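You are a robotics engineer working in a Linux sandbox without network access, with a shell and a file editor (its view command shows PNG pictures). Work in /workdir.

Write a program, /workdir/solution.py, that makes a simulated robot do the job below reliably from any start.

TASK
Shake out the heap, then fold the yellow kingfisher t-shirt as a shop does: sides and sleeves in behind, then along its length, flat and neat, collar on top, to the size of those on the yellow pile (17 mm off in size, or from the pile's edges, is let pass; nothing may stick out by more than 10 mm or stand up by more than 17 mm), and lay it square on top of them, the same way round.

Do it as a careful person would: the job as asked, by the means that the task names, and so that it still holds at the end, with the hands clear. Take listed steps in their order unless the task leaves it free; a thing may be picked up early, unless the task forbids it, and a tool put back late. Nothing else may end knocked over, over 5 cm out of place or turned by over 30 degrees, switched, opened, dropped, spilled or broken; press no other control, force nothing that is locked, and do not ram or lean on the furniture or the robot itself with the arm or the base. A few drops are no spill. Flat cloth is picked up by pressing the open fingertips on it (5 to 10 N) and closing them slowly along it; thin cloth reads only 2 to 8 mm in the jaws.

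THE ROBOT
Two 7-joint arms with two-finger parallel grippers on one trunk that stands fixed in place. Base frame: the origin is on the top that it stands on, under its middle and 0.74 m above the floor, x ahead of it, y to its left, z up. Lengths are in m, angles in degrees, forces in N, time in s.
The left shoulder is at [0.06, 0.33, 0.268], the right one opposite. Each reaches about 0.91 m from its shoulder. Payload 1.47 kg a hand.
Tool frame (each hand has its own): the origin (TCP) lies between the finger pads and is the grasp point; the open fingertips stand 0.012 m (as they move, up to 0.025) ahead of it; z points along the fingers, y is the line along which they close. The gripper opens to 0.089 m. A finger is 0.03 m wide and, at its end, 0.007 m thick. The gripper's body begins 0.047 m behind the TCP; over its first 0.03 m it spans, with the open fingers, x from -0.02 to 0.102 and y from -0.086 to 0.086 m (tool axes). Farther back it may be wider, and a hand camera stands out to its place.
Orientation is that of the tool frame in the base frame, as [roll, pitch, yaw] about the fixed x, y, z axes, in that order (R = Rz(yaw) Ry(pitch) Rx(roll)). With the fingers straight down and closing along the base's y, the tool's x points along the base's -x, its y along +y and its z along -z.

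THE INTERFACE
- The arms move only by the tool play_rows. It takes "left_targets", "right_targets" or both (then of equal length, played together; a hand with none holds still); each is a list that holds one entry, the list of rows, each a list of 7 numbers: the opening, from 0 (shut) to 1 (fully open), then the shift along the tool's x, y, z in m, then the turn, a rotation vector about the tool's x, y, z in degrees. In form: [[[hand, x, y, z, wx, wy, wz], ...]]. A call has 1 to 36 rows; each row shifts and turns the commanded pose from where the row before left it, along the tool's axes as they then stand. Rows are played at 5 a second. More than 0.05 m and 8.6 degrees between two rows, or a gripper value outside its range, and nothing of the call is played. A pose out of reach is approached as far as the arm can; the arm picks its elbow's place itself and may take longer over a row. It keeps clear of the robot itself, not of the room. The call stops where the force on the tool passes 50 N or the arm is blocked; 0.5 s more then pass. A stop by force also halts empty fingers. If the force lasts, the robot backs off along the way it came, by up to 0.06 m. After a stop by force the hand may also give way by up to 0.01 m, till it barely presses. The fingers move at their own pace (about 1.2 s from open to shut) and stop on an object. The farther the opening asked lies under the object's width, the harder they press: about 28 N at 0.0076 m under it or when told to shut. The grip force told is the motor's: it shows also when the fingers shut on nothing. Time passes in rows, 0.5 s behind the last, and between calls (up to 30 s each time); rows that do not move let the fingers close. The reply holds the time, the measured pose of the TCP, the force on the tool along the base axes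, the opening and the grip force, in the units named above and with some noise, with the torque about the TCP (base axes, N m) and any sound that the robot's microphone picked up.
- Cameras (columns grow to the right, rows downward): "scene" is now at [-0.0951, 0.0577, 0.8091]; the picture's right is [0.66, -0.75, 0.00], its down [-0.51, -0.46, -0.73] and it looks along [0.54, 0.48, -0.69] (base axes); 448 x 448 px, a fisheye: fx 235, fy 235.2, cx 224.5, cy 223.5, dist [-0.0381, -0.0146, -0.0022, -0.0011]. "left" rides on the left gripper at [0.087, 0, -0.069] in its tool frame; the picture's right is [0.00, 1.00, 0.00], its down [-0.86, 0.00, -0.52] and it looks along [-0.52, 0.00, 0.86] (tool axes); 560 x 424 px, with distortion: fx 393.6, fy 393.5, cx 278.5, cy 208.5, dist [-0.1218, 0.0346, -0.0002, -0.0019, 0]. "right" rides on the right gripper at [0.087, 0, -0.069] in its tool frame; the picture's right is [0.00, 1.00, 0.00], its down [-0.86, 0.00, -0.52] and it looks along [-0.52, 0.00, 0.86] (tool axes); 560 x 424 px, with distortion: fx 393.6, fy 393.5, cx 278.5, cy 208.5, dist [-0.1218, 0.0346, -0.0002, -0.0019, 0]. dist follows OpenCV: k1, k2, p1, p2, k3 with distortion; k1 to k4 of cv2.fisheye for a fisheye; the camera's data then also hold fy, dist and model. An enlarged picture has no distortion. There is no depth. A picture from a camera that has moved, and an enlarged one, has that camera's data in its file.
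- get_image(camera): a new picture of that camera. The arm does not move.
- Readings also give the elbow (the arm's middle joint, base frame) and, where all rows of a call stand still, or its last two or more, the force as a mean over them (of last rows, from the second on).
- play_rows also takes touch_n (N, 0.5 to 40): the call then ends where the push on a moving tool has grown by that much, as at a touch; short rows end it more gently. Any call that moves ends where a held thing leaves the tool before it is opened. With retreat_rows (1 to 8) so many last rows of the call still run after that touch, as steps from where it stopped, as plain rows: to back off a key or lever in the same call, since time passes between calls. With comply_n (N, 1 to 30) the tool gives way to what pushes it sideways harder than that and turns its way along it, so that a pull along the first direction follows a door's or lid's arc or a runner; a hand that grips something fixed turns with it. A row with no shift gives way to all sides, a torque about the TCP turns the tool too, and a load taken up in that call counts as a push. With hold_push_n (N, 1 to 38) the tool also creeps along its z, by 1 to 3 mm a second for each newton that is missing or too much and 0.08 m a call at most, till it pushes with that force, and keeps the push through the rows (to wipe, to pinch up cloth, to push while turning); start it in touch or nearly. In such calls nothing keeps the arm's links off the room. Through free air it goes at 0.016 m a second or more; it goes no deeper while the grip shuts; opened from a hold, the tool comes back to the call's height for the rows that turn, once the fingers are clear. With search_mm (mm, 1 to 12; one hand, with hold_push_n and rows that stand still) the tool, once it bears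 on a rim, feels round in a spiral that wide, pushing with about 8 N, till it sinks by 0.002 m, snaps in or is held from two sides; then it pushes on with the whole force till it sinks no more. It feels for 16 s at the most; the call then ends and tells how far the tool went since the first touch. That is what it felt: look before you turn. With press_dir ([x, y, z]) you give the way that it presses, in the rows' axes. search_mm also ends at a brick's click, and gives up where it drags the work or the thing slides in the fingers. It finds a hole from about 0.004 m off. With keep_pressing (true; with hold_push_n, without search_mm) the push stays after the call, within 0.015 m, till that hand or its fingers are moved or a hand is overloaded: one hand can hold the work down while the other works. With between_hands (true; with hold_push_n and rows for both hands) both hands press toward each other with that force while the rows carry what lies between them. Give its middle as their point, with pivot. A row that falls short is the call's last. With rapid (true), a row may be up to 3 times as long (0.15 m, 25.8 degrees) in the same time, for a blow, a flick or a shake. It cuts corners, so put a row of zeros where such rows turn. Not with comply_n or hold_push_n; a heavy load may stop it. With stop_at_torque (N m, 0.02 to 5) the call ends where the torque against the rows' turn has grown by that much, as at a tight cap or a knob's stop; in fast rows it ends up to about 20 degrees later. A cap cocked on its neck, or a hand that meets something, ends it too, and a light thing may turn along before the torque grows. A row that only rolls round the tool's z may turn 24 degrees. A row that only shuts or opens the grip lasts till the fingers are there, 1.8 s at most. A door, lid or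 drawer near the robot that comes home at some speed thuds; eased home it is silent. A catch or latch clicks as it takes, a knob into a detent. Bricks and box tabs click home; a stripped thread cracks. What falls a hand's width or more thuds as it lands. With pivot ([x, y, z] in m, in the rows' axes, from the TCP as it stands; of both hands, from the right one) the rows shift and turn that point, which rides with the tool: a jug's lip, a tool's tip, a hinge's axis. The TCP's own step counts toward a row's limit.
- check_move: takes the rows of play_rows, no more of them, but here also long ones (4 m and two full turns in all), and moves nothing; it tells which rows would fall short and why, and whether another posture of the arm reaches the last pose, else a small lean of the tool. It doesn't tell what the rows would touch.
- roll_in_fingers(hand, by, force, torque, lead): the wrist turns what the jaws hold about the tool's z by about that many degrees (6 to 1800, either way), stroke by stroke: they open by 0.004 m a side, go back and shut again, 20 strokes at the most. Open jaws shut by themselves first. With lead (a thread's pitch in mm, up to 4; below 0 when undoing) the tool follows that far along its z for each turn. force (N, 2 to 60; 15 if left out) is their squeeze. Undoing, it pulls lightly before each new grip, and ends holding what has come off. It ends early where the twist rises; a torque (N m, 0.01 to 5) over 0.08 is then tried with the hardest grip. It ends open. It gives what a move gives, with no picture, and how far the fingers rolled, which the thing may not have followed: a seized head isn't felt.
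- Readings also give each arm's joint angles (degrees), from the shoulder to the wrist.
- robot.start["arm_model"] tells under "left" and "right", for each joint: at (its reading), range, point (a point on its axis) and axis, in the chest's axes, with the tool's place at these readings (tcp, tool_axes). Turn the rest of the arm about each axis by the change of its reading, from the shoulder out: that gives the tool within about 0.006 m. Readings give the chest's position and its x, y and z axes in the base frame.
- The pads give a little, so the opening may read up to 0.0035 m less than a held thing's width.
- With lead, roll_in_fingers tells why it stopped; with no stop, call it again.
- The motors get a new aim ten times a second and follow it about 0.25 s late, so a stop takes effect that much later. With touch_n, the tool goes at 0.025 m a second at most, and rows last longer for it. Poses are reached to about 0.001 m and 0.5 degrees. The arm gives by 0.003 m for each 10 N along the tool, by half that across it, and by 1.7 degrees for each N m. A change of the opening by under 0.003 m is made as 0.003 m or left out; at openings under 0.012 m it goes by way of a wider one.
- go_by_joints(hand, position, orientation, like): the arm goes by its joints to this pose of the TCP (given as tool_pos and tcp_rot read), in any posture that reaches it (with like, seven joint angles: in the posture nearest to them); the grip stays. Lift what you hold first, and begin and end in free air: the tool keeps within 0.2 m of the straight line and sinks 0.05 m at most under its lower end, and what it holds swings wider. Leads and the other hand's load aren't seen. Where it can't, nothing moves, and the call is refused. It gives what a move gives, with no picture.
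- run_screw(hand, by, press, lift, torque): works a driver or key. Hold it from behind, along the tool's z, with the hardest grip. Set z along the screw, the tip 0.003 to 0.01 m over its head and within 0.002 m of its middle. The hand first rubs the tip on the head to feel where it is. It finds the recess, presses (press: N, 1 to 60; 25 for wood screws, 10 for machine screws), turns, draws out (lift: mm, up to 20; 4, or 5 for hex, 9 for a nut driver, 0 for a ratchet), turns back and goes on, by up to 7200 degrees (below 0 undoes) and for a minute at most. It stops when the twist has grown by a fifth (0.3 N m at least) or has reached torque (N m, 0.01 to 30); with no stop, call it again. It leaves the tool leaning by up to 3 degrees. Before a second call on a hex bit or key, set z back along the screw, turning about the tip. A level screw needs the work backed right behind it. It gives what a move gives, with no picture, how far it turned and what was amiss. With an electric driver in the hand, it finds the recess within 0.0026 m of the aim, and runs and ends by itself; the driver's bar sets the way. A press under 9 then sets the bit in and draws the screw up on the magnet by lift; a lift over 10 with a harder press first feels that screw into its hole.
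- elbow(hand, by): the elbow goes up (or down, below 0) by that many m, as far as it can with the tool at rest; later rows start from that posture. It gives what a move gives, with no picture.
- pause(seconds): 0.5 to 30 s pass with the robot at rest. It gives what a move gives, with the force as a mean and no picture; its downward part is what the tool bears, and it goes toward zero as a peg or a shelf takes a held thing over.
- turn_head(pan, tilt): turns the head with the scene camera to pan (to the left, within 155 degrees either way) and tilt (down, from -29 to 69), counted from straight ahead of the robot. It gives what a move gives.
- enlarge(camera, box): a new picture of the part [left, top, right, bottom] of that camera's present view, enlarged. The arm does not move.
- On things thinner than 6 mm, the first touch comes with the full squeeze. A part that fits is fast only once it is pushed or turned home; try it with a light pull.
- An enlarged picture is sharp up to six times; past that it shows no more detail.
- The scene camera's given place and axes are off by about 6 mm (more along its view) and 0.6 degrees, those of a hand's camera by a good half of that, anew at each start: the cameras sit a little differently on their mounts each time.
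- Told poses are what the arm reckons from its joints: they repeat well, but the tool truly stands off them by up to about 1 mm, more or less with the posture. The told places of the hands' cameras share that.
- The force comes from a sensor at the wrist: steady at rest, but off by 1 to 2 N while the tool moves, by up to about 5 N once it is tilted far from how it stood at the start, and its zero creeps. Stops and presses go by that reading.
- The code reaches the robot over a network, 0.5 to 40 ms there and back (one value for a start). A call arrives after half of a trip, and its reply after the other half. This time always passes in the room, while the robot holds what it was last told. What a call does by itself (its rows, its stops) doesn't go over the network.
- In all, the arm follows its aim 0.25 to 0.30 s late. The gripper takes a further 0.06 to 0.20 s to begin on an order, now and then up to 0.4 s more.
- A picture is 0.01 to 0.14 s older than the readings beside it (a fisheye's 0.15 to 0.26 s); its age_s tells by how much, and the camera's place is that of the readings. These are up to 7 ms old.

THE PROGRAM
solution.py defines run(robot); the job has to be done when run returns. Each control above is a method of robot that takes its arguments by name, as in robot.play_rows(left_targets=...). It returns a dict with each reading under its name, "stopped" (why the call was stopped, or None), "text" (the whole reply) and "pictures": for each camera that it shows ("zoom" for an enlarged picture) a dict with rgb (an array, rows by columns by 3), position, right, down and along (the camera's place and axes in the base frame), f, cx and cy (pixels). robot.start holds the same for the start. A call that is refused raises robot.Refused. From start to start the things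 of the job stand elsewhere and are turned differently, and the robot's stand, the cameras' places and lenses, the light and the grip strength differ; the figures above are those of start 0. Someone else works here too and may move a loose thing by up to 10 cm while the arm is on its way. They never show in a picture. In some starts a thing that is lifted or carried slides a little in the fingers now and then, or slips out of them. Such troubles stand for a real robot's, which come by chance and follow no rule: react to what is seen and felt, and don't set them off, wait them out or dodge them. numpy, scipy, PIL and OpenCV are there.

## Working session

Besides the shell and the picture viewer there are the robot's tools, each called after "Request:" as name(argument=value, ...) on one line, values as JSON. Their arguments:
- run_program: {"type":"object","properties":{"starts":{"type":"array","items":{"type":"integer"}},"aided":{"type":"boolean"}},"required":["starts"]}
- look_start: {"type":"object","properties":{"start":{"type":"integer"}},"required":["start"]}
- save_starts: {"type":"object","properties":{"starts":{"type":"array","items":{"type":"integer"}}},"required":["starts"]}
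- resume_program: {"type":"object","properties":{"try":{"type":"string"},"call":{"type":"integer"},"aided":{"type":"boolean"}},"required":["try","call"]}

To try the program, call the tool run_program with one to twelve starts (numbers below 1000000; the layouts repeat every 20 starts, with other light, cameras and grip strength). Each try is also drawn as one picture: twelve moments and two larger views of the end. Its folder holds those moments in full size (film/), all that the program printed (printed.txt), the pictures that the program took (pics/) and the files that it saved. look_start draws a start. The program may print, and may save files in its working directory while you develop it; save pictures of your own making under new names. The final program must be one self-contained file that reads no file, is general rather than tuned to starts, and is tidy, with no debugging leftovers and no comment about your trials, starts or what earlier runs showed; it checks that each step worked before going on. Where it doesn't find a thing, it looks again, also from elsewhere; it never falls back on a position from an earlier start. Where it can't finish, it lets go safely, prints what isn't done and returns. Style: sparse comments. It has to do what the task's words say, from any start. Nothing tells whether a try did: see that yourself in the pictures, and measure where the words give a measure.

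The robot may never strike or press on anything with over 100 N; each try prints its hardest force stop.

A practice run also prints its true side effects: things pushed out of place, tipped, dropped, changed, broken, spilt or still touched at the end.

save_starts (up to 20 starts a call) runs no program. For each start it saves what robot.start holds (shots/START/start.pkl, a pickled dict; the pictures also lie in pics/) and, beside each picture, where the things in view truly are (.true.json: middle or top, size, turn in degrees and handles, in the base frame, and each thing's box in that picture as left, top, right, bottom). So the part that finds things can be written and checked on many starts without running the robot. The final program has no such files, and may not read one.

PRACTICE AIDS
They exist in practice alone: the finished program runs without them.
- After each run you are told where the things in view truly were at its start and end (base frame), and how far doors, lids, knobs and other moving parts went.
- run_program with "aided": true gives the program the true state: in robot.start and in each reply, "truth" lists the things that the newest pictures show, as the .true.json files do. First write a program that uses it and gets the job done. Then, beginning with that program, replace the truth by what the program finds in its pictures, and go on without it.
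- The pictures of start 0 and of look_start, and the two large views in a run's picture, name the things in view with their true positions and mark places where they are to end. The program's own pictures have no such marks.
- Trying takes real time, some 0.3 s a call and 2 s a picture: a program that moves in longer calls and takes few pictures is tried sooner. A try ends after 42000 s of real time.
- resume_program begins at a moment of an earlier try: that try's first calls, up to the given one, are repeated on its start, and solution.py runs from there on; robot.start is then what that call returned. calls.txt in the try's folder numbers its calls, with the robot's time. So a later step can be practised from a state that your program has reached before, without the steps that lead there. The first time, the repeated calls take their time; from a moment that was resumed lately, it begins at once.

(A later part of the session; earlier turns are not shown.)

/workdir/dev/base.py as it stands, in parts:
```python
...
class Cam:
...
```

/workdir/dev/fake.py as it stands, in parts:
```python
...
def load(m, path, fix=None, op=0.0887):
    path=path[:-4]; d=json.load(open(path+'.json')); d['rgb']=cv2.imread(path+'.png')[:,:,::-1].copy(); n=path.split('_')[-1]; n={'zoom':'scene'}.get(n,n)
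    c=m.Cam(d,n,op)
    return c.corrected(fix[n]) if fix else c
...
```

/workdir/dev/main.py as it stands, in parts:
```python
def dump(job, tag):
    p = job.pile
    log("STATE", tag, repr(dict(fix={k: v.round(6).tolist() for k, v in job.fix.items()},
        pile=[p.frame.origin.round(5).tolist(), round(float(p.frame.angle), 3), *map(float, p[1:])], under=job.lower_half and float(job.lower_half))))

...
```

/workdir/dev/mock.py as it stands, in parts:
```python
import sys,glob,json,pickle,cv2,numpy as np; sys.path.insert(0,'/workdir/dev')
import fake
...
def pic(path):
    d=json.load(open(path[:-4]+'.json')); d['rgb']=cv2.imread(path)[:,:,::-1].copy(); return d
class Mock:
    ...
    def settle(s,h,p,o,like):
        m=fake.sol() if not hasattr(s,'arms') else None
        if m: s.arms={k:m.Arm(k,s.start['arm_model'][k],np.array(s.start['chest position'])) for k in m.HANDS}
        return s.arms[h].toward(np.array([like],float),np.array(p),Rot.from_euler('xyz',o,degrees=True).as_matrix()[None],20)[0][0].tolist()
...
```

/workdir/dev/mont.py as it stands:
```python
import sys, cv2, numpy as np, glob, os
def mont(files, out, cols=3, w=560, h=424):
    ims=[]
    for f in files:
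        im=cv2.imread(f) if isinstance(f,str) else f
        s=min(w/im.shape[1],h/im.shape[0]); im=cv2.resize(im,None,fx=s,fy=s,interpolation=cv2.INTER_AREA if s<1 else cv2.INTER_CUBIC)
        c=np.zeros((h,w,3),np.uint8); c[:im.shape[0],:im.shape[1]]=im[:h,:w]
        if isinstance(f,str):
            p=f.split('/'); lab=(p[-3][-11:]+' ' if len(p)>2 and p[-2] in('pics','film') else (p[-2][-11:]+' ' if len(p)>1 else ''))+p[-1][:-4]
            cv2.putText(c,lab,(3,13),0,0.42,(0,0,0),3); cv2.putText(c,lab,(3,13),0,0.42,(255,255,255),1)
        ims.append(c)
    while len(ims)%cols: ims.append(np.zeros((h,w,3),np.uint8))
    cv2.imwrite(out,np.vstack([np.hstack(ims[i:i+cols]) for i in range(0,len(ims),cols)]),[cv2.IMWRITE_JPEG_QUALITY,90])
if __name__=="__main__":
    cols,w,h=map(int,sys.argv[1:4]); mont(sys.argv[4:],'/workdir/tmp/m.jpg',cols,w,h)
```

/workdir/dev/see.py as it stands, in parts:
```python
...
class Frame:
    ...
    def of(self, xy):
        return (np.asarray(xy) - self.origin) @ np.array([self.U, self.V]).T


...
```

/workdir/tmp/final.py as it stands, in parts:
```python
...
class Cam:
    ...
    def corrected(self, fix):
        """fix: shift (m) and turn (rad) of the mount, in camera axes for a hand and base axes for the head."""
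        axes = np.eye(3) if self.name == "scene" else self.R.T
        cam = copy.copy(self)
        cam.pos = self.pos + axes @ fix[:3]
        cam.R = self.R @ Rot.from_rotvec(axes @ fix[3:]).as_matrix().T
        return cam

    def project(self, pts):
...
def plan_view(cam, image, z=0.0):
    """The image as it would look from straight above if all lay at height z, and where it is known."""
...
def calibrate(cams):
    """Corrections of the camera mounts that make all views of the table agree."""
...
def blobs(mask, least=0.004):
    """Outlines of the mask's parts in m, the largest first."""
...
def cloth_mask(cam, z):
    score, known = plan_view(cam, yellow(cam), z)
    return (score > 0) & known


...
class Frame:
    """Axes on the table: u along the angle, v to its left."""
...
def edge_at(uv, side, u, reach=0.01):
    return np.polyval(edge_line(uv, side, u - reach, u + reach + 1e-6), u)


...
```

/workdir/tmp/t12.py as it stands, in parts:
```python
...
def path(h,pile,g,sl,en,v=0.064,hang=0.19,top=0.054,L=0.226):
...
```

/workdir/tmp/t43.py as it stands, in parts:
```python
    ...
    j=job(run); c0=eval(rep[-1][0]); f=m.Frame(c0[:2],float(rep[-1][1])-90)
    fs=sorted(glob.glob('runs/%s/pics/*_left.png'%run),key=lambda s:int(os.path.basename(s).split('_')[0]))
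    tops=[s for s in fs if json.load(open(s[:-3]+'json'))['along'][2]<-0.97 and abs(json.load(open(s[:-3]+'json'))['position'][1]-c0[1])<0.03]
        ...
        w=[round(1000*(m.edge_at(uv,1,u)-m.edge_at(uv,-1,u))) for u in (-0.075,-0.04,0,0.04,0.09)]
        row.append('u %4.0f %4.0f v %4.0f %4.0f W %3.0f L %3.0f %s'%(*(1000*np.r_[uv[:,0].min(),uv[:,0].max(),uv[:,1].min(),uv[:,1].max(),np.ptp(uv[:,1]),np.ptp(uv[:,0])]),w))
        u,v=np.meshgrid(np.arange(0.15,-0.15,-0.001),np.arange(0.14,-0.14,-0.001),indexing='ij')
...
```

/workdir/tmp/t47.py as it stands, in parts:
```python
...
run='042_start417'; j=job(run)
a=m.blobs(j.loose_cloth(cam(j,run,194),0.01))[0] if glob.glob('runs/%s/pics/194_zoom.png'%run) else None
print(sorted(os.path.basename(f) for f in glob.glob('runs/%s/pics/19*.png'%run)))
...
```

```bash
cd /workdir && sed -n '/^class Folder/,$p' tmp/final.py | head -520
```

```text
class Folder(Bot):
    pile = cam = outline = trail = lower_half = None
    shakes = doubted = 0
    stacked = False

    def look_down(self, xy, yaws=(90, 270, 180)):
        h = "left" if xy[1] > -0.05 else "right"
        poses = [view_pose(xy, yaw) for yaw in yaws]
        pose = max(poses, key=lambda p: min(self.plan({h: [p, p]}, (0,))[1], 0.03))
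        self.park([OTHER[h]])
        self.stage({h: [pose, pose]}, (0,))
        return self.look(h)

    def tune_cameras(self):
        self.take(self.robot.turn_head(pan=0, tilt=62))
        self.park()
        self.head = self.look("scene")
        cams = [self.zoom([(x, y + d, 0) for x in (0.1, 0.55) for d in (-0.2, 0.2)]) for y in (0.15, -0.15)]
        for xy, yaw in (((0.38, -0.2), 90), ((0.42, -0.14), 270), ((0.33, 0.1), 270), ((0.36, 0.08), 90)):
            cams.append(self.look_down(xy, [yaw]))
        self.fix = calibrate(cams)

    def find_pile(self):
        def piles(cam, z):
            return [hull(o) for o in blobs(cloth_mask(cam, z), 0.01) if on_board(cam, o, z)]

        places = ([self.pile.frame.origin] if self.pile else []) + LOOKOUTS
        for xy in places:
            top = self.look_down(xy)
            found = piles(top, 0.05)
            if found and np.linalg.norm(found[0].mean(0) - xy) > 0.03:
                top = self.look_down(found[0].mean(0))
                found = piles(top, 0.05)
            if found:
                z = height_of(top, self.look_down(found[0].mean(0) - (0, 0.12)), found[0], 0.05)
                self.pile = Pile(*folded_shirt(top, hull(top.on_plane(top.project(raised(found[0], 0.05)), z)[:, :2]), z), z)
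                return
        raise Upset("the yellow pile was not found")

    def loose_cloth(self, cam, z):
        """The camera's plan of yellow cloth other than the pile."""
        f, length, width, top = self.pile
        box = [(*f.at(u * length, v * width), h) for u in (-0.58, 0.58) for v in (-0.58, 0.58) for h in (0, top + 0.05 * self.stacked)]
        return cloth_mask(cam, z) & ~filled(hull(cam.on_plane(cam.project(box), z)[:, :2]))

    def survey(self, z=0.005):
        """Finds the shirt's outline, taking its rim to lie at height z."""
        self.park()
        self.cam = self.look("scene")
        if self.pile.has_moved(self.cam):
            self.find_pile()
            self.park()
        found = blobs(self.loose_cloth(self.cam, z))
        if found:
            self.cam = self.zoom(raised(found[0], z))
            found = blobs(self.loose_cloth(self.cam, z))
        for xy in LOOKOUTS[::-1]:
            if not found:
                self.cam = self.look_down(xy)
                found = blobs(self.loose_cloth(self.cam, z))
        if not found:
            raise Upset("the shirt was not found")
        self.outline = found[0]
        return self.outline

    def has_moved(self):
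        """Whether cloth shows outside the outline, unless a second survey has borne that outline out."""
        cam = self.zoom(raised(np.vstack([self.outline - 0.06, self.outline + 0.06]), 0))
        near = filled(self.outline, 0.12) & ~filled(self.outline, 0.015)
        if np.linalg.norm(self.outline.mean(0) - self.doubted) < 0.005 or not blobs(self.loose_cloth(cam, 0.005) & near, 0.0005):
            return False
        self.doubted = self.outline.mean(0)
        return True

    def pinch(self, spots, then, thick=False, flips=(0, 180)):
        """Takes the cloth by its edge: the inner finger holds it down while the outer one comes along the table.

        spots: hand -> the inner finger's place, the heading into the cloth and the opening. The postures are
        chosen to suit the poses in `then`; gives the half turns of the wrists that these need.
        """
        tilts, give = ((8, 12), (-0.002, 0.003)) if thick else ((3, 3), (-0.004, 0.012))
        # Cloth wedges under the tips as they meet, and near its base an arm hardly gives.
        rise = {h: 0.003 if thick else 0.0012 * (np.linalg.norm(spots[h][0] - SHOULDER[h]) < 0.31) for h in spots}
        middle = np.mean([spot[0] for spot in spots.values()], 0)

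        def pose(h, shut=0.0, up=0.0, deeper=0.0):
            at, inward, jaw = spots[h]
            n, gap, tilt = unit(inward), (jaw + deeper) * (1 - shut), np.interp(shut, (0, 0.75), tilts)
            z = up - 0.0014 + (gap / 2 + 0.007) * math.radians(tilt) + np.interp(shut, (0.4, 0.8), (0, rise[h]))
            return tip_pose(at + n * (deeper - gap / 2), z, yaw[h], n * tilt, gap)

        def start(h):
            out = pose(h)[:2] - middle
            x, y = middle + out * max(1, 0.12 / np.linalg.norm(out))
            return P((x, y) if x > 0.22 else (0.22, np.clip(y, -0.12, 0.12)), 0.15, yaw[h], (0, 0), 0.4)

        yaw = {h: nearest(spots[h][1] + 90, then[h][0][3], 180) for h in spots}
        turns = self.stage({h: [start(h), pose(h, up=0.05), pose(h), *then[h]] for h in spots}, flips)
        yaw = {h: yaw[h] + turns[h] for h in spots}
        self.go({h: [pose(h, up=0.06), pose(h, up=0.035)] for h in spots})
        if self.has_moved():
            raise Hitch("the shirt was moved")
        rest = {h: self.force(h)[2] for h in spots}
        todo = list(spots)
        for deeper in (0, 0.005, 0.011):
            self.go({h: [pose(h, 0, up, deeper) for up in (0.03, 0.016, 0.008, 0)] for h in todo})
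            if not thick and any(self.force(h)[2] - rest[h] > 21 for h in todo):
                raise Upset("something hard lies under the fingers")
            ease = {h: np.clip((self.force(h)[2] - rest[h] - 7) / 2500, *give) for h in todo}
            try:
                self.play({h: [pose(h, t, ease[h], deeper) for t in np.r_[np.arange(7) / 8, 1, 1]] for h in todo})
            except Stopped:
                left = {h: 1 - self.opening(h) / (spots[h][2] + deeper) for h in todo}
                self.play({h: [pose(h, t, ease[h] + 0.002, deeper) for t in (left[h], (left[h] + 1) / 2, 1, 1)] for h in todo})
            for _ in range(2):
                dragging = [h for h in todo if self.last[h + "_grasp_force"] < (10 if self.opening(h) > 0.0035 else 3)]
                if dragging:
                    self.play({h: [self.aim[h] + 0.0012 * UP] * 3 for h in dragging})
            todo = [h for h in todo if self.opening(h) < 0.001]
            if not todo:
                self.trail = {h: [] for h in spots}
                return turns
            self.go({h: self.pose(h) + 0.03 * UP for h in todo})
        raise Hitch("the fingers did not catch the cloth")

    def holds(self, h):
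        return self.grip[h] < 0.05 and self.opening(h) > 0.0004

    def carry(self, goals, turns, step=0.04, **opts):
        paths = self.route({h: np.array(g) + YAW * turns[h] for h, g in goals.items()}, step)
        try:
            self.play(paths, **opts)
        finally:
            reached = np.argmin(sum(np.linalg.norm(np.array(p)[:, :3] - self.pos(h), axis=1) for h, p in paths.items()))
            self.trail = {h: self.trail[h] + p[:reached + 1] for h, p in paths.items()}
        if not all(self.holds(h) for h in goals):
            raise Hitch("the cloth slipped out of the fingers")

    def release(self, away):
        self.trail = None
        try:
            self.go({h: drawn_off(self.aim[h], a) for h, a in away.items()})
        except Stopped:
            self.drop()

    def let_go(self):
        """Takes what the hands still hold back the way it came, and leaves it on the table."""
        with contextlib.suppress(Upset, self.robot.Refused):
            if self.trail and self.trail["left"] and any(self.holds(h) for h in HANDS):
                self.go({h: poses[::-1] for h, poses in self.trail.items()})
        with contextlib.suppress(Upset, self.robot.Refused):
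            self.drop()

    def rise(self):
        """Takes the low hands up and away from the trunk."""
        low = {h: self.pose(h) for h in HANDS if self.pos(h)[2] < 0.15}
        if low:
            self.go({h: [P(z=max(p[2], 0.1)), P((max(p[0], 0.26 + 0.3 * abs(p[1])), p[1]), 0.18, lean=(0, 0))] for h, p in low.items()})

    def drop(self):
        self.trail = None
        self.go({h: P(grip=0.36) for h in HANDS}, wait=2)
        self.rise()

    def shake_out(self, hem, kept):
        """Lifts the shirt by two ends, shakes it and lays it print up; gives where the end to take again lies."""
        above = self.look_down(self.outline.mean(0))
        self.park()
        outline = (blobs(filled(self.outline, 0.005) & cloth_mask(above, 0.008)) or [self.outline])[0]
        ends = far_ends(outline, self.pile.clearance, hem, kept)
        thick = self.shakes > 0 and filled(outline).sum() * CELL**2 < 0.055
        spots = {h: (p + 0.02 * unit(a), a, 0.033) for h, (p, a) in zip(HANDS, ends)}
        left, right = (spots[h][0] for h in HANDS)
        half, y = max(np.linalg.norm(left - right) / 2, 0.1), -0.025

        def at(x, z, lean=0):
            return x, y, z, 90, half, lean

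        lift = [(*(left + right) / 2, 0.12, nearest(heading(left - right), 75), half, 0), at(0.42, 0.5)]
        turns = self.pinch(spots, abreast(lift + [(x, y, z, 90, 0.235, lean) for x, z, lean in (OUTWARD[0], *INWARD[1:])], 0), thick)
        self.carry(abreast(lift, 0), turns, 0.048)
        slack = self.force("right")[1] - self.force("left")[1]
        while half < 0.26 and self.force("right")[1] - self.force("left")[1] < slack + 1.8:
            half += 0.015
            self.carry(abreast([at(0.42, 0.5)], 0), turns)
        half -= 0.012
        self.carry(abreast([at(0.42, z) for z in (0.5, 0.38, 0.5, 0.5, 0.38, 0.5, 0.5)], 0), turns, 0.13, rapid=True)
        sheet = np.array([(0.42, y + v, z) for v in (-0.1, 0.1) for z in (0.3, 0.44)])
        share = print_share(self.zoom(sheet + (0, 0, 0.03)), sheet, tail=True)
        lay = OUTWARD if share > 0.002 else [(min(x + 0.07 * (self.shakes > 0), 0.58), z, lean) for x, z, lean in INWARD]
        self.carry(abreast([at(*station) for station in lay], 0), turns)
        newer = "right" if kept is None else max(HANDS, key=lambda h: np.linalg.norm(spots[h][0] - kept))
        kept = self.pos(newer)[:2]
        self.drop()
        self.shakes += 1
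        return kept if self.shakes > 1 else None

    def lay_by_hem(self, f, hem_half, across):
        """Hangs the shirt by its hem and lays it face down. If the other side faces the trunk, it is laid
        sideways instead, so that the hands can change corners; then the answer is False."""
        uv = f.of(self.outline)
        uv = uv[(uv[:, 0] < 0.06) & (np.abs(uv[:, 1]) < hem_half + 0.03)]
        across = nearest(f.angle + 90, across, 180)
        spots = {}
        for h in HANDS:
            s = SIDE[h] * round(unit(across) @ f.V)
            v = edge_at(uv, s, 0.025) - s * 0.012
            spots[h] = (f.at(edge_at(uv[:, ::-1], -1, v - s * 0.006) + 0.019, v), f.angle, JAW + 0.002)
        left, right = (spots[h][0] for h in HANDS)
        span = np.linalg.norm(left - right) / 2
        half = min(span + 0.008, HEM_HALF - 0.01)
        lift = [(*(left + right) / 2, 0.08, across, span, 0), (0.45, MIDDLE_Y, 0.5, 90, half, 10)]
        # The left cuff needs room for a finger between itself and the board.
        shy = np.clip(0.05 - self.pile.clearance((0.435, MIDDLE_Y + 0.254)), 0, 0.06)
        bed = Frame((0.135, MIDDLE_Y - 0.3 * shy), -math.degrees(0.7 * shy / 0.333))
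        down = [(*bed.at(u, 0), z, bed.angle + 90, half, lean) for u, z, lean in ((0.425, 0.45, 20), (0.215, 0.24, 0), (0, 0.03, -35))]
        aside = [(0.358, y, z, 0, half, lean) for y, z, lean in ASIDE]
        turns = self.pinch(spots, abreast(lift + down + lift[1:] + (aside if abs(across - 90) < 60 else []), 90))
        self.carry(abreast(lift, 90), turns)
        self.carry(abreast([(0.45, MIDDLE_Y, z, 90, half, 10) for z in (0.58, 0.58, 0.5, 0.58, 0.5, 0.5, 0.5)], 90), turns, 0.13, rapid=True)
        sheet = np.array([(0.46, MIDDLE_Y + y, z) for y in (-0.11, 0.11) for z in (0.08, 0.42)])
        share = print_share(self.zoom(sheet), sheet)
        facing = share > 0.004
        self.carry(abreast(lift[1:] + (down if facing else aside), 90), turns)
        if facing:
            self.drop()
        else:
            self.release(dict.fromkeys(HANDS, 90))
            self.rise()
        return facing

    def lies_flat(self):
        """Whether the shirt lies spread and face down before the trunk, its hem nearest."""
        try:
            f, width, _ = body_of(self.outline, 0.22)
        except Upset:
            return False
        u, v = f.of(self.outline).T
        rim = np.minimum(np.abs(u), np.abs(np.abs(v) - width / 2))[u < 0.21]
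        neck = min(u[s * v > 0.02].max(initial=0) for s in (1, -1))
        shaped = (rim.max() < 0.028 and abs(width / (2 * HEM_HALF) - 1.02) < 0.05 and 1.35 < neck / (2 * HEM_HALF) < 1.47
                  and np.abs(v[u > neck - 0.008]).max() < 0.12)
        placed = (abs(f.angle) < 13 and f.origin[0] < 0.14 and abs(f.origin[1] - MIDDLE_Y) < 0.03
                  and self.pile.clearance(self.outline).min() > 0.026)
        return shaped and placed and print_share(self.cam, raised(self.outline, 0)) < 0.002

    def spread(self):
        """Shakes the shirt out and lays it flat."""
        tries, across, kept = 4, 75, None
        for _ in range(ROUNDS):
            self.survey()
            if self.shakes and self.lies_flat():
                return
            hem = self.shakes and find_hem(self.outline)
            if hem and tries and hem[0].origin[0] > 0.16:
                with contextlib.suppress(Unreachable):
                    tries, across, kept = tries - 1, 75 if self.lay_by_hem(*hem, across) else 180, None
                    continue
            tries, across, kept = 4, 75, self.shake_out(hem, kept)
        raise Upset("the shirt could not be spread out")

    def press_sleeves(self):
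        f, _, length = body_of(self.outline, 0.22)
        cloth = filled(self.outline)
        spots = ((0.089, 0.16), (0.124, 0.165), (0.159, 0.17), (0.114, 0.205), (0.144, 0.205))
        places = {h: [f.at(length - u, s * v) for u, v in spots] for h, s in SIDE.items()}
        places = {h: [p for p in ps if cloth[cells(p)] and self.pile.clearance(p) > 0.03] for h, ps in places.items()}
        self.pat({h: ps for h, ps in places.items() if ps}, {h: f.angle + 25 * s for h, s in SIDE.items()}, 0.002, 0.035)

    def pat(self, places, angle, z, clear, lean=(0, 0), staged=False):
        """Presses the cloth down to height z at these places, the fingers side by side across the angle."""
        if not staged:
            self.stage({h: [tip_pose(ps[0], z + 0.12, angle[h] + 180, lean)] + [tip_pose(p, z, angle[h] + 180, lean) for p in ps]
                        for h, ps in places.items()})
        with contextlib.suppress(Stopped):
            self.go({h: [tip_pose(p, t, nearest(angle[h], self.pose(h)[3], 180), lean, 0.014)
                         for p in ps for t in (clear, clear - 0.001, z + 0.011, z, z, clear)] for h, ps in places.items()}, 0.045)
        self.go({h: P(z=z + 0.15) for h in places})

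    def fold_side(self, s):
        """Folds the right (-1) and then the left (1) side over, with its sleeve."""
        f, width, length = body_of(self.survey(), 0.22)
        uv = f.of(self.outline)
        # The folds spread when they are pressed flat, most where the sleeves lie.
        wanted = self.pile.width - NARROWER
        if s < 0:
            hem_v, top_v = -wanted / 2
        elif abs(width - HEM_HALF - wanted[0] / 2) > 0.025:
            raise Upset("the right side did not stay folded")
        else:
            hem_v, top_v = wanted + (edge_at(uv, -1, 0.03, 0.02), edge_at(uv, -1, 0.37, 0.03))
        line = Frame(f.at(0.03, hem_v), heading(f.at(0.37, top_v) - f.at(0.03, hem_v)))
        v = edge_at(uv, s, 0.025) - s * 0.019
        hem = f.at(edge_at(uv[:, ::-1], -1, v) + 0.02, v)
        corner, inward, jaw = self.outline[np.argmax(uv @ (0.25, s))], f.angle - s * 60, JAW
        cuff = corner + 0.017 * unit(inward) + 0.013 * unit(inward - s * 90)
        if s * f.of(corner)[1] < edge_at(uv, s, 0.2) * s + 0.058:
            # The sleeve is curled under: it goes over as it lies, held by its rolled edge.
            corner, inward, jaw = f.at(length - 0.115, edge_at(uv, s, length - 0.115)), f.angle - s * 97, JAW + 0.006
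            cuff = corner + 0.021 * unit(inward)
        if self.pile.clearance(corner) < 0.023:
            raise Upset("the sleeve lies too near the pile")
        near, far = HANDS[::s]
        droop = np.clip(length - 0.118 - f.of(corner)[0], 0, 0.025)
        past_base = np.interp(np.linalg.norm(hem - SHOULDER[near]), (0.165, 0.195), (30, 0))
        spots = {near: (cuff, inward, jaw), far: (hem, f.angle - s * (90 + past_base), JAW)}

        def arc(h, lean):
            at, inward, _ = spots[h]
            slack, ahead, end = (CUFF_SLACK - droop / 2, droop, 0.012 if s < 0 else 0.02) if h == near else (HEM_SLACK, 0, 0.012)
            r = s * line.of(at)[1] - slack
            skew = nearest(inward - line.angle + s * 90, 0)
            return [tip_pose(at + line.U * ahead * t - s * line.V * r * (1 - math.cos(math.pi * t)),
                             0.72 * r * math.sin(math.pi * t) + end * min(1, 2 * t) + 0.002,
                             nearest(inward + 90, 180, 180) - 2 * skew * t, s * line.V * lean * t) for t in np.arange(1, 13) / 12]

        options = [{near: arc(near, a), far: arc(far, b)} for a, b in ((25, 12), (25, 0), (12, 0), (0, 0))]
        paths = max(options, key=lambda paths: min(self.plan(paths)[1], 0.015))
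        self.carry(paths, self.pinch(spots, paths), 0.048)
        self.release({h: 2 * line.angle - spots[h][1] + 180 for h in HANDS})
        self.go({near: P(lean=(0, 0)), far: P((0.25, -0.2 * s), 0.2, lean=(0, 0))})
        self.pat({near: [line.at(length - u, -s * v) for u, v in SLEEVE_PATS]}, {near: line.angle}, 0.005 + 0.001 * s, 0.045, staged=True)

    def fold_up(self):
        """Draws the shirt out by its shoulders, folds them back onto the hem and creases the fold."""
        f, width, length = body_of(self.survey(0.003), 0.4)
        uv = f.of(self.outline)
        if abs(width - self.pile.width + 0.003) > 0.015 or np.ptp(uv[:, 1]) > self.pile.width + 0.024 or length < 0.41:
            raise Upset("the sides are not folded to the pile's width")
        beyond, out = 0.031, 0.25 - f.origin[0]
        held = {h: edge_at(uv, s, length - 0.06) - s * 0.02 for h, s in SIDE.items()}
        lines = {h: min(edge_at(uv[:, ::-1], 1, v) - 0.025, length - 0.034) for h, v in held.items()}

        def poses(g, h, stations):
            return [tip_pose(g.at(u, held[h]), z, f.angle + 180 + 90 * SIDE[h], lean * g.U) for u, z, lean in stations]

        def over(g, h, line):
            end = length - beyond - line
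            return poses(g, h, ((line - 0.03, 0.075, 0), (line - 0.1, 0.09, 5), (line - 0.25, 0.095, 10),
                                (end + 0.035, 0.1, 15), (end + 0.012, 0.06, 18), (end + 0.003, 0.035, 20), (end, 0.02, 20)))

        draw = {h: poses(f, h, ((u + 0.01, 0.02, -3), (u + out, 0.04, 0))) for h, u in lines.items()}
        g = Frame(f.at(out, 0), f.angle)
        back = {h: over(g, h, lines[h]) for h in HANDS}
        turns = self.pinch({h: (f.at(lines[h], v), f.angle + 180, 0.04) for h, v in held.items()},
                           {h: draw[h] + back[h] + drawn_off(back[h][-1], f.angle + 180)[3:4] for h in HANDS})
        self.carry(draw, turns)
        found = blobs(self.loose_cloth(self.zoom([(*g.at(u, v), 0) for u in (-0.06, 0.3) for v in (-0.14, 0.14)]), 0.005))
        if not found or abs(g.of(found[0])[:, 0].min()) > 0.04:
            raise Upset("the shirt did not follow when it was drawn out")
        # The shirt swings toward the hand with the deeper bite; that hand has to stop short by as much.
        g = body_of(found[0], 0.2)[0]
        line, ahead = np.mean(list(lines.values())), g.U @ (self.pos("left") - self.pos("right"))[:2] / 2
        self.carry({h: over(g, h, line + s * ahead) for h, s in SIDE.items()}, turns)
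        self.release(dict.fromkeys(HANDS, g.angle + 180))
        self.rise()
        hem = g.origin
        g, _, length = body_of(self.survey(0.012), 0.17)
        self.lower_half = length - g.of(hem)[0]
        self.pat({"right": [g.at(length - 0.012, v) for v in (0.016, -0.016, 0.048, -0.048, 0.078, -0.078)]},
                 {"right": g.angle}, 0.006, 0.045)

    def stack(self):
        """Takes all layers beside the collar and lays the shirt on the pile."""
        self.find_pile()
        self.survey(0.01)
        f, length, width = folded_shirt(self.cam, hull(self.outline), 0.01)
        if max(abs(length - self.pile.length - 0.004), abs(width - self.pile.width)) > 0.02 or abs(f.angle) > 45:
            raise Upset("the shirt is not folded like those on the pile")
        hang = np.clip(self.lower_half - 0.035, length - 0.058, length - 0.042)
        half = self.pile.width / 2 - 0.023
        spots = {h: (f.at(length / 2 - hang, s * half), f.angle - SKEW * s, 0.046) for h, s in SIDE.items()}
        pile, top = self.pile.frame, self.pile.top + 0.007

        def lay(h, g, z, slopes):
            poses = [shoulder_pose(h, (*g.at(length / 2, SIDE[h] * half), top + hang + 0.035), g.angle, 1, slopes)]
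            for t in np.arange(13) / 12:
                back, up = np.abs(unit(90 - 90 * t)) ** 1.2
                tip = (*g.at(length / 2 - hang * back, SIDE[h] * half), z + 0.007 + (hang - 0.012) * up)
                poses.append(shoulder_pose(h, tip, g.angle, 1 - t, slopes))
            return poses

        lift = {h: lay(h, f, 0, (80, 0))[-2::-2] for h in HANDS}
        down = {"left": lay("left", pile, top, (110, 0)), "right": lay("right", pile, top, (78, np.interp(pile.angle, (-9, 7), (-12, -28))))}
        away = {h: pile.angle + 180 - SKEW * s for h, s in SIDE.items()}
        # The hands work so close together that both cameras have to face outward.
        turns = self.pinch(spots, {h: lift[h] + down[h][1::3] + drawn_off(down[h][-1], away[h])[4:] for h in HANDS}, True, (180,))
        self.carry(lift, turns, 0.04)
        sheet = [(*f.at(length / 2, v), z) for v in (-0.12, 0.12) for z in (0.05, 0.32)]
        cam = self.zoom(sheet + [(*f.at(-length / 2, v), 0) for v in (-0.13, 0.13)])
        if blobs(self.loose_cloth(cam, 0) & ~filled(hull(cam.on_plane(cam.project(sheet))[:, :2]), 0.01), 0.003):
            raise Upset("the fingers did not catch all layers")
        self.carry({h: down[h][:1] * 3 for h in HANDS}, turns, 0.03)
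        if self.pile.has_moved(self.zoom([(*pile.at(u, v), z) for u in (-0.15, 0.15) for v in (-0.13, 0.13) for z in (0, 0.15)])):
            raise Hitch("the pile was moved")
        self.carry(down, turns, 0.03)
        self.stacked = True
        self.release(away)

    def smooth(self):
        """Pats the shirt flat on the pile, as deep as a first press shows that it gives."""
        pile, z = self.pile.frame, self.pile.top + 0.026
        self.go({"left": P(pile.at(0.03, 0.1), 0.25, lean=(0, 0)), "right": P((0.4, 0.05), 0.25, lean=(0, 0))})
        self.park(["right"])
        poses = [tip_pose(pile.at(0.03, 0), z + up, pile.angle + 180, gap=0.014) for up in (0.12, 0.04)]
        turn = self.stage({"left": poses})["left"]
        self.go({"left": poses[1] + YAW * turn})
        rest = self.force("left")[2]
        while self.force("left")[2] < rest + 4 and z > self.pile.top + 0.006:
            z -= 0.002
            self.go({"left": tip_pose(pile.at(0.03, 0), z, pile.angle + 180 + turn, gap=0.014)})
        self.go({"left": poses[1] + YAW * turn})
        rows = ((0.092, (0, 0.035, -0.035, 0.07, -0.07), 0), (0.055, (0.07, 0.025, -0.025, -0.07), 0), (0.018, (-0.07, -0.025, 0.025, 0.07), 0),
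                (-0.02, (0.07, 0.025, -0.025, -0.07), -5), (-0.057, (-0.07, -0.035, 0.035, 0.07), -12), (-0.088, (0.07, 0.042, -0.042, -0.07), -15))
        for u, vs, lean in rows:
            self.pat({"left": [pile.at(u, v) for v in vs]}, {"left": pile.angle}, z + 0.002 - lean * 0.0002, z + 0.04, (lean, 0), lean == 0)

    def faults(self):
        """What keeps the shirt from lying square on the pile, as seen from above."""
        f, length, width, top = self.pile
        cam = self.look_down(f.origin)
        self.park()
        found = [o for o in blobs(cloth_mask(cam, top + 0.02), 0.01) if np.linalg.norm(o.mean(0) - f.origin) < 0.1]
        if not found or blobs(self.loose_cloth(self.look("scene"), 0.005)):
            return ["the shirt does not lie on the pile"]
        uv = f.of(found[0])
        over = np.r_[uv.max(0), -uv.min(0)] - np.array([length, width] * 2) / 2
        return ["the shirt is not square with the pile's edges"] * int(np.abs(over).max() > 0.017)

    def fold_and_stack(self):
        """After a hitch that left the shirt as it was, that step is done again; after other upsets, all of them."""
        steps = [self.spread, self.press_sleeves, lambda: self.fold_side(-1), lambda: self.fold_side(1), self.fold_up, self.stack]
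        step = upsets = 0
        while not self.stacked:
            try:
                steps[step]()
                step, self.shunned = step + 1, []
            except (Upset, self.robot.Refused) as why:
                upsets += 1
                if upsets > RETRIES:
                    raise
                before = self.outline
                self.let_go()
                if not (isinstance(why, Hitch) and step and same_shape(before, self.survey())):
                    step = 0


def run(robot):
    folder = Folder(robot)
    try:
        folder.tune_cameras()
        folder.find_pile()
        folder.fold_and_stack()
        folder.smooth()
        faults = folder.faults()
    except (Upset, robot.Refused) as why:
        folder.let_go()
        faults = [f"the shirt is {'not smoothed' if folder.stacked else 'not folded onto the pile'}: {why}"]
    for fault in faults:
        print("Not done:", fault)
```

```bash
cd /workdir && python3 dev/strip.py && python3 -c "import ast;ast.parse(open('solution.py').read())" && cp solution.py tmp/final_043.py
```

```text
1199 lines; longest 148
```

Request:
run_program(starts=[514,517,503,510,501,508])

```text
start 514: the program ran to its end; ended at 1110 s after 575 calls; force stops 1, the hardest at 62 N; side effects: none; picture: runs/043_start514/film.png
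truly, at the start (base frame, m): yellow kingfisher t-shirt middle [0.281, 0.093, 0.032], its own corners (two of the hem, then the upper outer ends) [[0.285, 0.014, 0.001], [0.276, 0.086, 0.001], [0.379, 0.142, 0.001], [0.204, 0.038, 0.001]], the middle of its top edge [0.303, 0.177, 0.005], 21% lying open; folded yellow t-shirt middle [0.337, 0.412, 0.043], turned 81.0 degrees; folded yellow t-shirt middle [0.327, 0.415, 0.022], turned 78.0 degrees; shirt ware board middle [0.331, 0.408, 0.006], turned 79.0 degrees
truly, at the end (base frame, m): yellow kingfisher t-shirt middle [0.348, 0.405, 0.065], its own corners (two of the hem, then the upper outer ends) [[0.249, 0.413, 0.069], [0.253, 0.443, 0.067], [0.304, 0.417, 0.071], [0.389, 0.336, 0.062]], the middle of its top edge [0.23, 0.422, 0.067], 27% lying open; folded yellow t-shirt middle [0.337, 0.412, 0.043], turned 81.0 degrees; folded yellow t-shirt middle [0.327, 0.415, 0.022], turned 78.0 degrees; shirt ware board middle [0.331, 0.408, 0.006], turned 79.0 degrees

start 517: the program ran to its end; ended at 416 s after 202 calls; force stops 0; side effects: none; picture: runs/043_start517/film.png
truly, at the start (base frame, m): yellow kingfisher t-shirt middle [0.299, 0.087, 0.032], its own corners (two of the hem, then the upper outer ends) [[0.295, 0.166, 0.001], [0.304, 0.094, 0.001], [0.201, 0.038, 0.001], [0.376, 0.142, 0.001]], the middle of its top edge [0.277, 0.003, 0.005], 20% lying open; folded yellow t-shirt middle [0.337, 0.408, 0.043], turned 91.0 degrees; folded yellow t-shirt middle [0.327, 0.405, 0.022], turned 88.0 degrees; shirt ware board middle [0.332, 0.404, 0.006], turned 90.0 degrees
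truly, at the end (base frame, m): yellow kingfisher t-shirt middle [0.359, 0.387, 0.067], its own corners (two of the hem, then the upper outer ends) [[0.267, 0.363, 0.058], [0.393, 0.308, 0.031], [0.372, 0.375, 0.072], [0.325, 0.464, 0.065]], the middle of its top edge [0.223, 0.41, 0.055], 27% lying open; folded yellow t-shirt middle [0.337, 0.408, 0.043], turned 91.0 degrees; folded yellow t-shirt middle [0.327, 0.405, 0.022], turned 88.0 degrees; shirt ware board middle [0.332, 0.404, 0.006], turned 90.0 degrees

start 503: the program ran to its end; ended at 364 s after 180 calls; force stops 0; side effects: none; picture: runs/043_start503/film.png
truly, at the start (base frame, m): yellow kingfisher t-shirt middle [0.281, 0.093, 0.032], its own corners (two of the hem, then the upper outer ends) [[0.285, 0.014, 0.001], [0.276, 0.086, 0.001], [0.379, 0.142, 0.001], [0.204, 0.038, 0.001]], the middle of its top edge [0.303, 0.177, 0.005], 21% lying open; folded yellow t-shirt middle [0.34, 0.417, 0.043], turned 104.0 degrees; folded yellow t-shirt middle [0.33, 0.405, 0.022], turned 102.0 degrees; shirt ware board middle [0.336, 0.411, 0.006], turned 103.0 degrees
truly, at the end (base frame, m): yellow kingfisher t-shirt middle [0.356, 0.42, 0.065], its own corners (two of the hem, then the upper outer ends) [[0.272, 0.39, 0.063], [0.242, 0.411, 0.063], [0.387, 0.37, 0.064], [0.366, 0.446, 0.073]], the middle of its top edge [0.234, 0.409, 0.064], 26% lying open; folded yellow t-shirt middle [0.34, 0.417, 0.043], turned 104.0 degrees; folded yellow t-shirt middle [0.33, 0.405, 0.022], turned 102.0 degrees; shirt ware board middle [0.336, 0.411, 0.006], turned 103.0 degrees

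start 510: the program ran to its end; ended at 479 s after 230 calls; force stops 0; side effects: none; picture: runs/043_start510/film.png
truly, at the start (base frame, m): yellow kingfisher t-shirt middle [0.299, 0.087, 0.032], its own corners (two of the hem, then the upper outer ends) [[0.295, 0.166, 0.001], [0.304, 0.094, 0.001], [0.201, 0.038, 0.001], [0.376, 0.142, 0.001]], the middle of its top edge [0.277, 0.003, 0.005], 20% lying open; folded yellow t-shirt middle [0.334, 0.391, 0.043], turned 84.0 degrees; folded yellow t-shirt middle [0.324, 0.394, 0.022], turned 82.0 degrees; shirt ware board middle [0.328, 0.387, 0.006], turned 83.0 degrees
truly, at the end (base frame, m): yellow kingfisher t-shirt middle [0.347, 0.393, 0.065], its own corners (two of the hem, then the upper outer ends) [[0.252, 0.373, 0.058], [0.24, 0.428, 0.06], [0.335, 0.359, 0.069], [0.349, 0.422, 0.073]], the middle of its top edge [0.227, 0.393, 0.055], 27% lying open; folded yellow t-shirt middle [0.334, 0.391, 0.043], turned 84.0 degrees; folded yellow t-shirt middle [0.324, 0.394, 0.022], turned 82.0 degrees; shirt ware board middle [0.328, 0.387, 0.006], turned 83.0 degrees

start 501: the program ran to its end; ended at 390 s after 192 calls; force stops 0; side effects: none; picture: runs/043_start501/film.png
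truly, at the start (base frame, m): yellow kingfisher t-shirt middle [0.299, 0.087, 0.032], its own corners (two of the hem, then the upper outer ends) [[0.295, 0.166, 0.001], [0.304, 0.094, 0.001], [0.201, 0.038, 0.001], [0.376, 0.142, 0.001]], the middle of its top edge [0.277, 0.003, 0.005], 20% lying open; folded yellow t-shirt middle [0.341, 0.427, 0.043], turned 96.0 degrees; folded yellow t-shirt middle [0.329, 0.418, 0.022], turned 94.0 degrees; shirt ware board middle [0.337, 0.422, 0.006], turned 95.0 degrees
truly, at the end (base frame, m): yellow kingfisher t-shirt middle [0.362, 0.426, 0.065], its own corners (two of the hem, then the upper outer ends) [[0.262, 0.411, 0.059], [0.257, 0.44, 0.06], [0.391, 0.385, 0.062], [0.337, 0.484, 0.072]], the middle of its top edge [0.243, 0.405, 0.055], 27% lying open; folded yellow t-shirt middle [0.341, 0.427, 0.043], turned 96.0 degrees; folded yellow t-shirt middle [0.329, 0.418, 0.022], turned 94.0 degrees; shirt ware board middle [0.337, 0.422, 0.006], turned 95.0 degrees

start 508: the program ran to its end; ended at 410 s after 211 calls; force stops 0; side effects: none; picture: runs/043_start508/film.png
truly, at the start (base frame, m): yellow kingfisher t-shirt middle [0.281, 0.093, 0.032], its own corners (two of the hem, then the upper outer ends) [[0.285, 0.014, 0.001], [0.276, 0.086, 0.001], [0.379, 0.142, 0.001], [0.204, 0.038, 0.001]], the middle of its top edge [0.303, 0.177, 0.005], 21% lying open; folded yellow t-shirt middle [0.351, 0.397, 0.043], turned 87.0 degrees; folded yellow t-shirt middle [0.341, 0.397, 0.022], turned 84.0 degrees; shirt ware board middle [0.345, 0.393, 0.006], turned 86.0 degrees
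truly, at the end (base frame, m): yellow kingfisher t-shirt middle [0.357, 0.404, 0.064], its own corners (two of the hem, then the upper outer ends) [[0.282, 0.393, 0.061], [0.265, 0.424, 0.063], [0.382, 0.363, 0.063], [0.337, 0.468, 0.07]], the middle of its top edge [0.232, 0.41, 0.052], 27% lying open; folded yellow t-shirt middle [0.351, 0.397, 0.043], turned 87.0 degrees; folded yellow t-shirt middle [0.341, 0.397, 0.022], turned 84.0 degrees; shirt ware board middle [0.345, 0.393, 0.006], turned 86.0 degrees
Not done: the shirt is not square with the pile's edges
```

```bash
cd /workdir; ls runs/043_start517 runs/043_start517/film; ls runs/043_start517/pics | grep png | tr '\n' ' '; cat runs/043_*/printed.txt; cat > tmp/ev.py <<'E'
import sys,os,glob,json,pickle,cv2,numpy as np,types; sys.path.insert(0,'/workdir/dev')
import mont
from mock import pic
m=types.ModuleType('x'); exec(open('/workdir/tmp/final_043.py').read(),m.__dict__)
PILES=((0.368, 0.393, -4.0),(0.341, 0.427, 6.0),(0.366, 0.402, 5.0),(0.34, 0.417, 14.0),(0.34, 0.399, -6.0),(0.339, 0.43, 5.0),(0.358, 0.394, -4.0),(0.362, 0.412, 0.0),(0.351, 0.397, -3.0),(0.334, 0.427, 6.0),(0.334, 0.391, -6.0),(0.334, 0.404, -1.0),(0.358, 0.388, -2.0),(0.338, 0.424, 4.0),(0.337, 0.412, -9.0),(0.354, 0.395, 5.0),(0.35, 0.413, -7.0),(0.337, 0.408, 1.0),(0.335, 0.392, 7.0),(0.339, 0.413, 1.0))
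def num(s): return int(os.path.basename(s).split('_')[0])
def pics(run): return sorted(glob.glob('/workdir/runs/%s/pics/*.png'%run),key=num)
def name(f): n=f[:-4].split('_')[-1]; return {'zoom':'scene'}.get(n,n)
def fixes(run):
    c='/workdir/runs/%s/fix.pkl'%run
    if not os.path.exists(c):
        fs=[f for f in pics(run) if num(f)>0]; i=[k for k,f in enumerate(fs) if f.endswith('zoom.png')][0]
        pickle.dump(m.calibrate([m.Cam(pic(f),name(f),0.0887) for f in fs[i:i+6]]),open(c,'wb'))
    return pickle.load(open(c,'rb'))
def cam(run,f,op=0.0887):
    if isinstance(f,int): f=[g for g in pics(run) if num(g)==f][0]
    return m.Cam(pic(f),name(f),op).corrected(fixes(run)[name(f)])
def pile(run):
    p=PILES[int(run.split('start')[1])%20]; return m.Frame(p[:2],p[2])
def plan(c,z,box=(40,620,200,800)):
    rgb,_=m.plan_view(c,c.rgb,z); return np.ascontiguousarray(rgb[box[0]:box[1],box[2]:box[3],::-1].astype(np.uint8)[::-1,::-1])
if __name__=='__main__':
    ims=[]
    for run in sys.argv[1:]:
        run=run.replace('runs/','').strip('/'); f=pile(run)
        tops=[s for s in pics(run) if s.endswith('left.png') and json.load(open(s[:-3]+'json'))['along'][2]<-0.97 and abs(json.load(open(s[:-3]+'json'))['position'][1]-f.origin[1])<0.03]
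        z=0.068; c=cam(run,tops[-1])
        o=[o for o in m.blobs(m.cloth_mask(c,z),0.01) if np.linalg.norm(o.mean(0)-f.origin)<0.1][0]
        uv=f.of(o); w=[round(1000*(m.edge_at(uv,1,u)-m.edge_at(uv,-1,u))) for u in (-0.075,-0.04,0,0.04,0.09)]
        print(run,'pic',num(tops[-1]),'u %4.0f %4.0f v %4.0f %4.0f W %3.0f L %3.0f %s'%(*(1000*np.r_[uv[:,0].min(),uv[:,0].max(),uv[:,1].min(),uv[:,1].max(),np.ptp(uv[:,1]),np.ptp(uv[:,0])]),w),open('/workdir/runs/%s/printed.txt'%run).read().strip())
        u,v=np.meshgrid(np.arange(0.15,-0.15,-0.0005),np.arange(0.14,-0.14,-0.0005),indexing='ij')
        pts=np.dstack([f.origin+u[...,None]*f.U+v[...,None]*f.V,np.full(u.shape,z)])
        im=np.ascontiguousarray(cv2.remap(c.rgb,c.project(pts).astype(np.float32),None,cv2.INTER_LINEAR)[:,:,::-1])
        cv2.rectangle(im,(280-189,300-229),(280+189,300+229),(0,0,255),1); cv2.putText(im,run,(4,24),0,0.8,(0,0,0),2)
        ims.append(im)
    mont.mont(ims,'/workdir/tmp/m.jpg',3 if len(ims)<=6 else 4,448,480)
E
python3 tmp/ev.py runs/043_*
```

```text
runs/043_start517:
calls.txt
film
film.png
pics
printed.txt
solution.py

runs/043_start517/film:
00_0s.png
01_22s.png
02_48s.png
03_74s.png
04_94s.png
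05_122s.png
06_161s.png
07_198s.png
08_236s.png
09_287s.png
10_366s.png
11_416s.png
000_left.png 000_right.png 000_scene.png 005_scene.png 006_zoom.png 007_zoom.png 009_right.png 012_right.png 016_left.png 019_left.png 021_left.png 024_left.png 026_scene.png 027_zoom.png 029_left.png 036_zoom.png 054_zoom.png 062_scene.png 063_zoom.png 068_zoom.png 074_zoom.png 082_scene.png 083_zoom.png 088_zoom.png 094_zoom.png 102_scene.png 103_zoom.png 111_scene.png 112_zoom.png 116_zoom.png 133_scene.png 134_zoom.png 138_zoom.png 151_scene.png 152_zoom.png 156_zoom.png 166_zoom.png 173_scene.png 174_zoom.png 182_left.png 184_left.png 186_scene.png 187_zoom.png 191_zoom.png 198_zoom.png 200_zoom.png 235_left.png 237_scene.png Not done: the shirt is not square with the pile's edges
043_start501 pic 222 u -112  119 v  -96   87 W 183 L 231 [174, 178, 181, 180, 175] 
043_start503 pic 211 u -108  115 v  -90   91 W 181 L 222 [170, 174, 180, 180, 177] 
043_start508 pic 242 u -133  109 v  -88  106 W 194 L 242 [172, 180, 187, 189, 183] Not done: the shirt is not square with the pile's edges
043_start510 pic 263 u -120  117 v  -89  100 W 189 L 237 [174, 178, 182, 186, 185] 
043_start514 pic 615 u -114  113 v -103   94 W 197 L 227 [172, 180, 185, 188, 184] 
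043_start517 pic 235 u -122  111 v -108   87 W 194 L 233 [178, 187, 190, 191, 186] 
```

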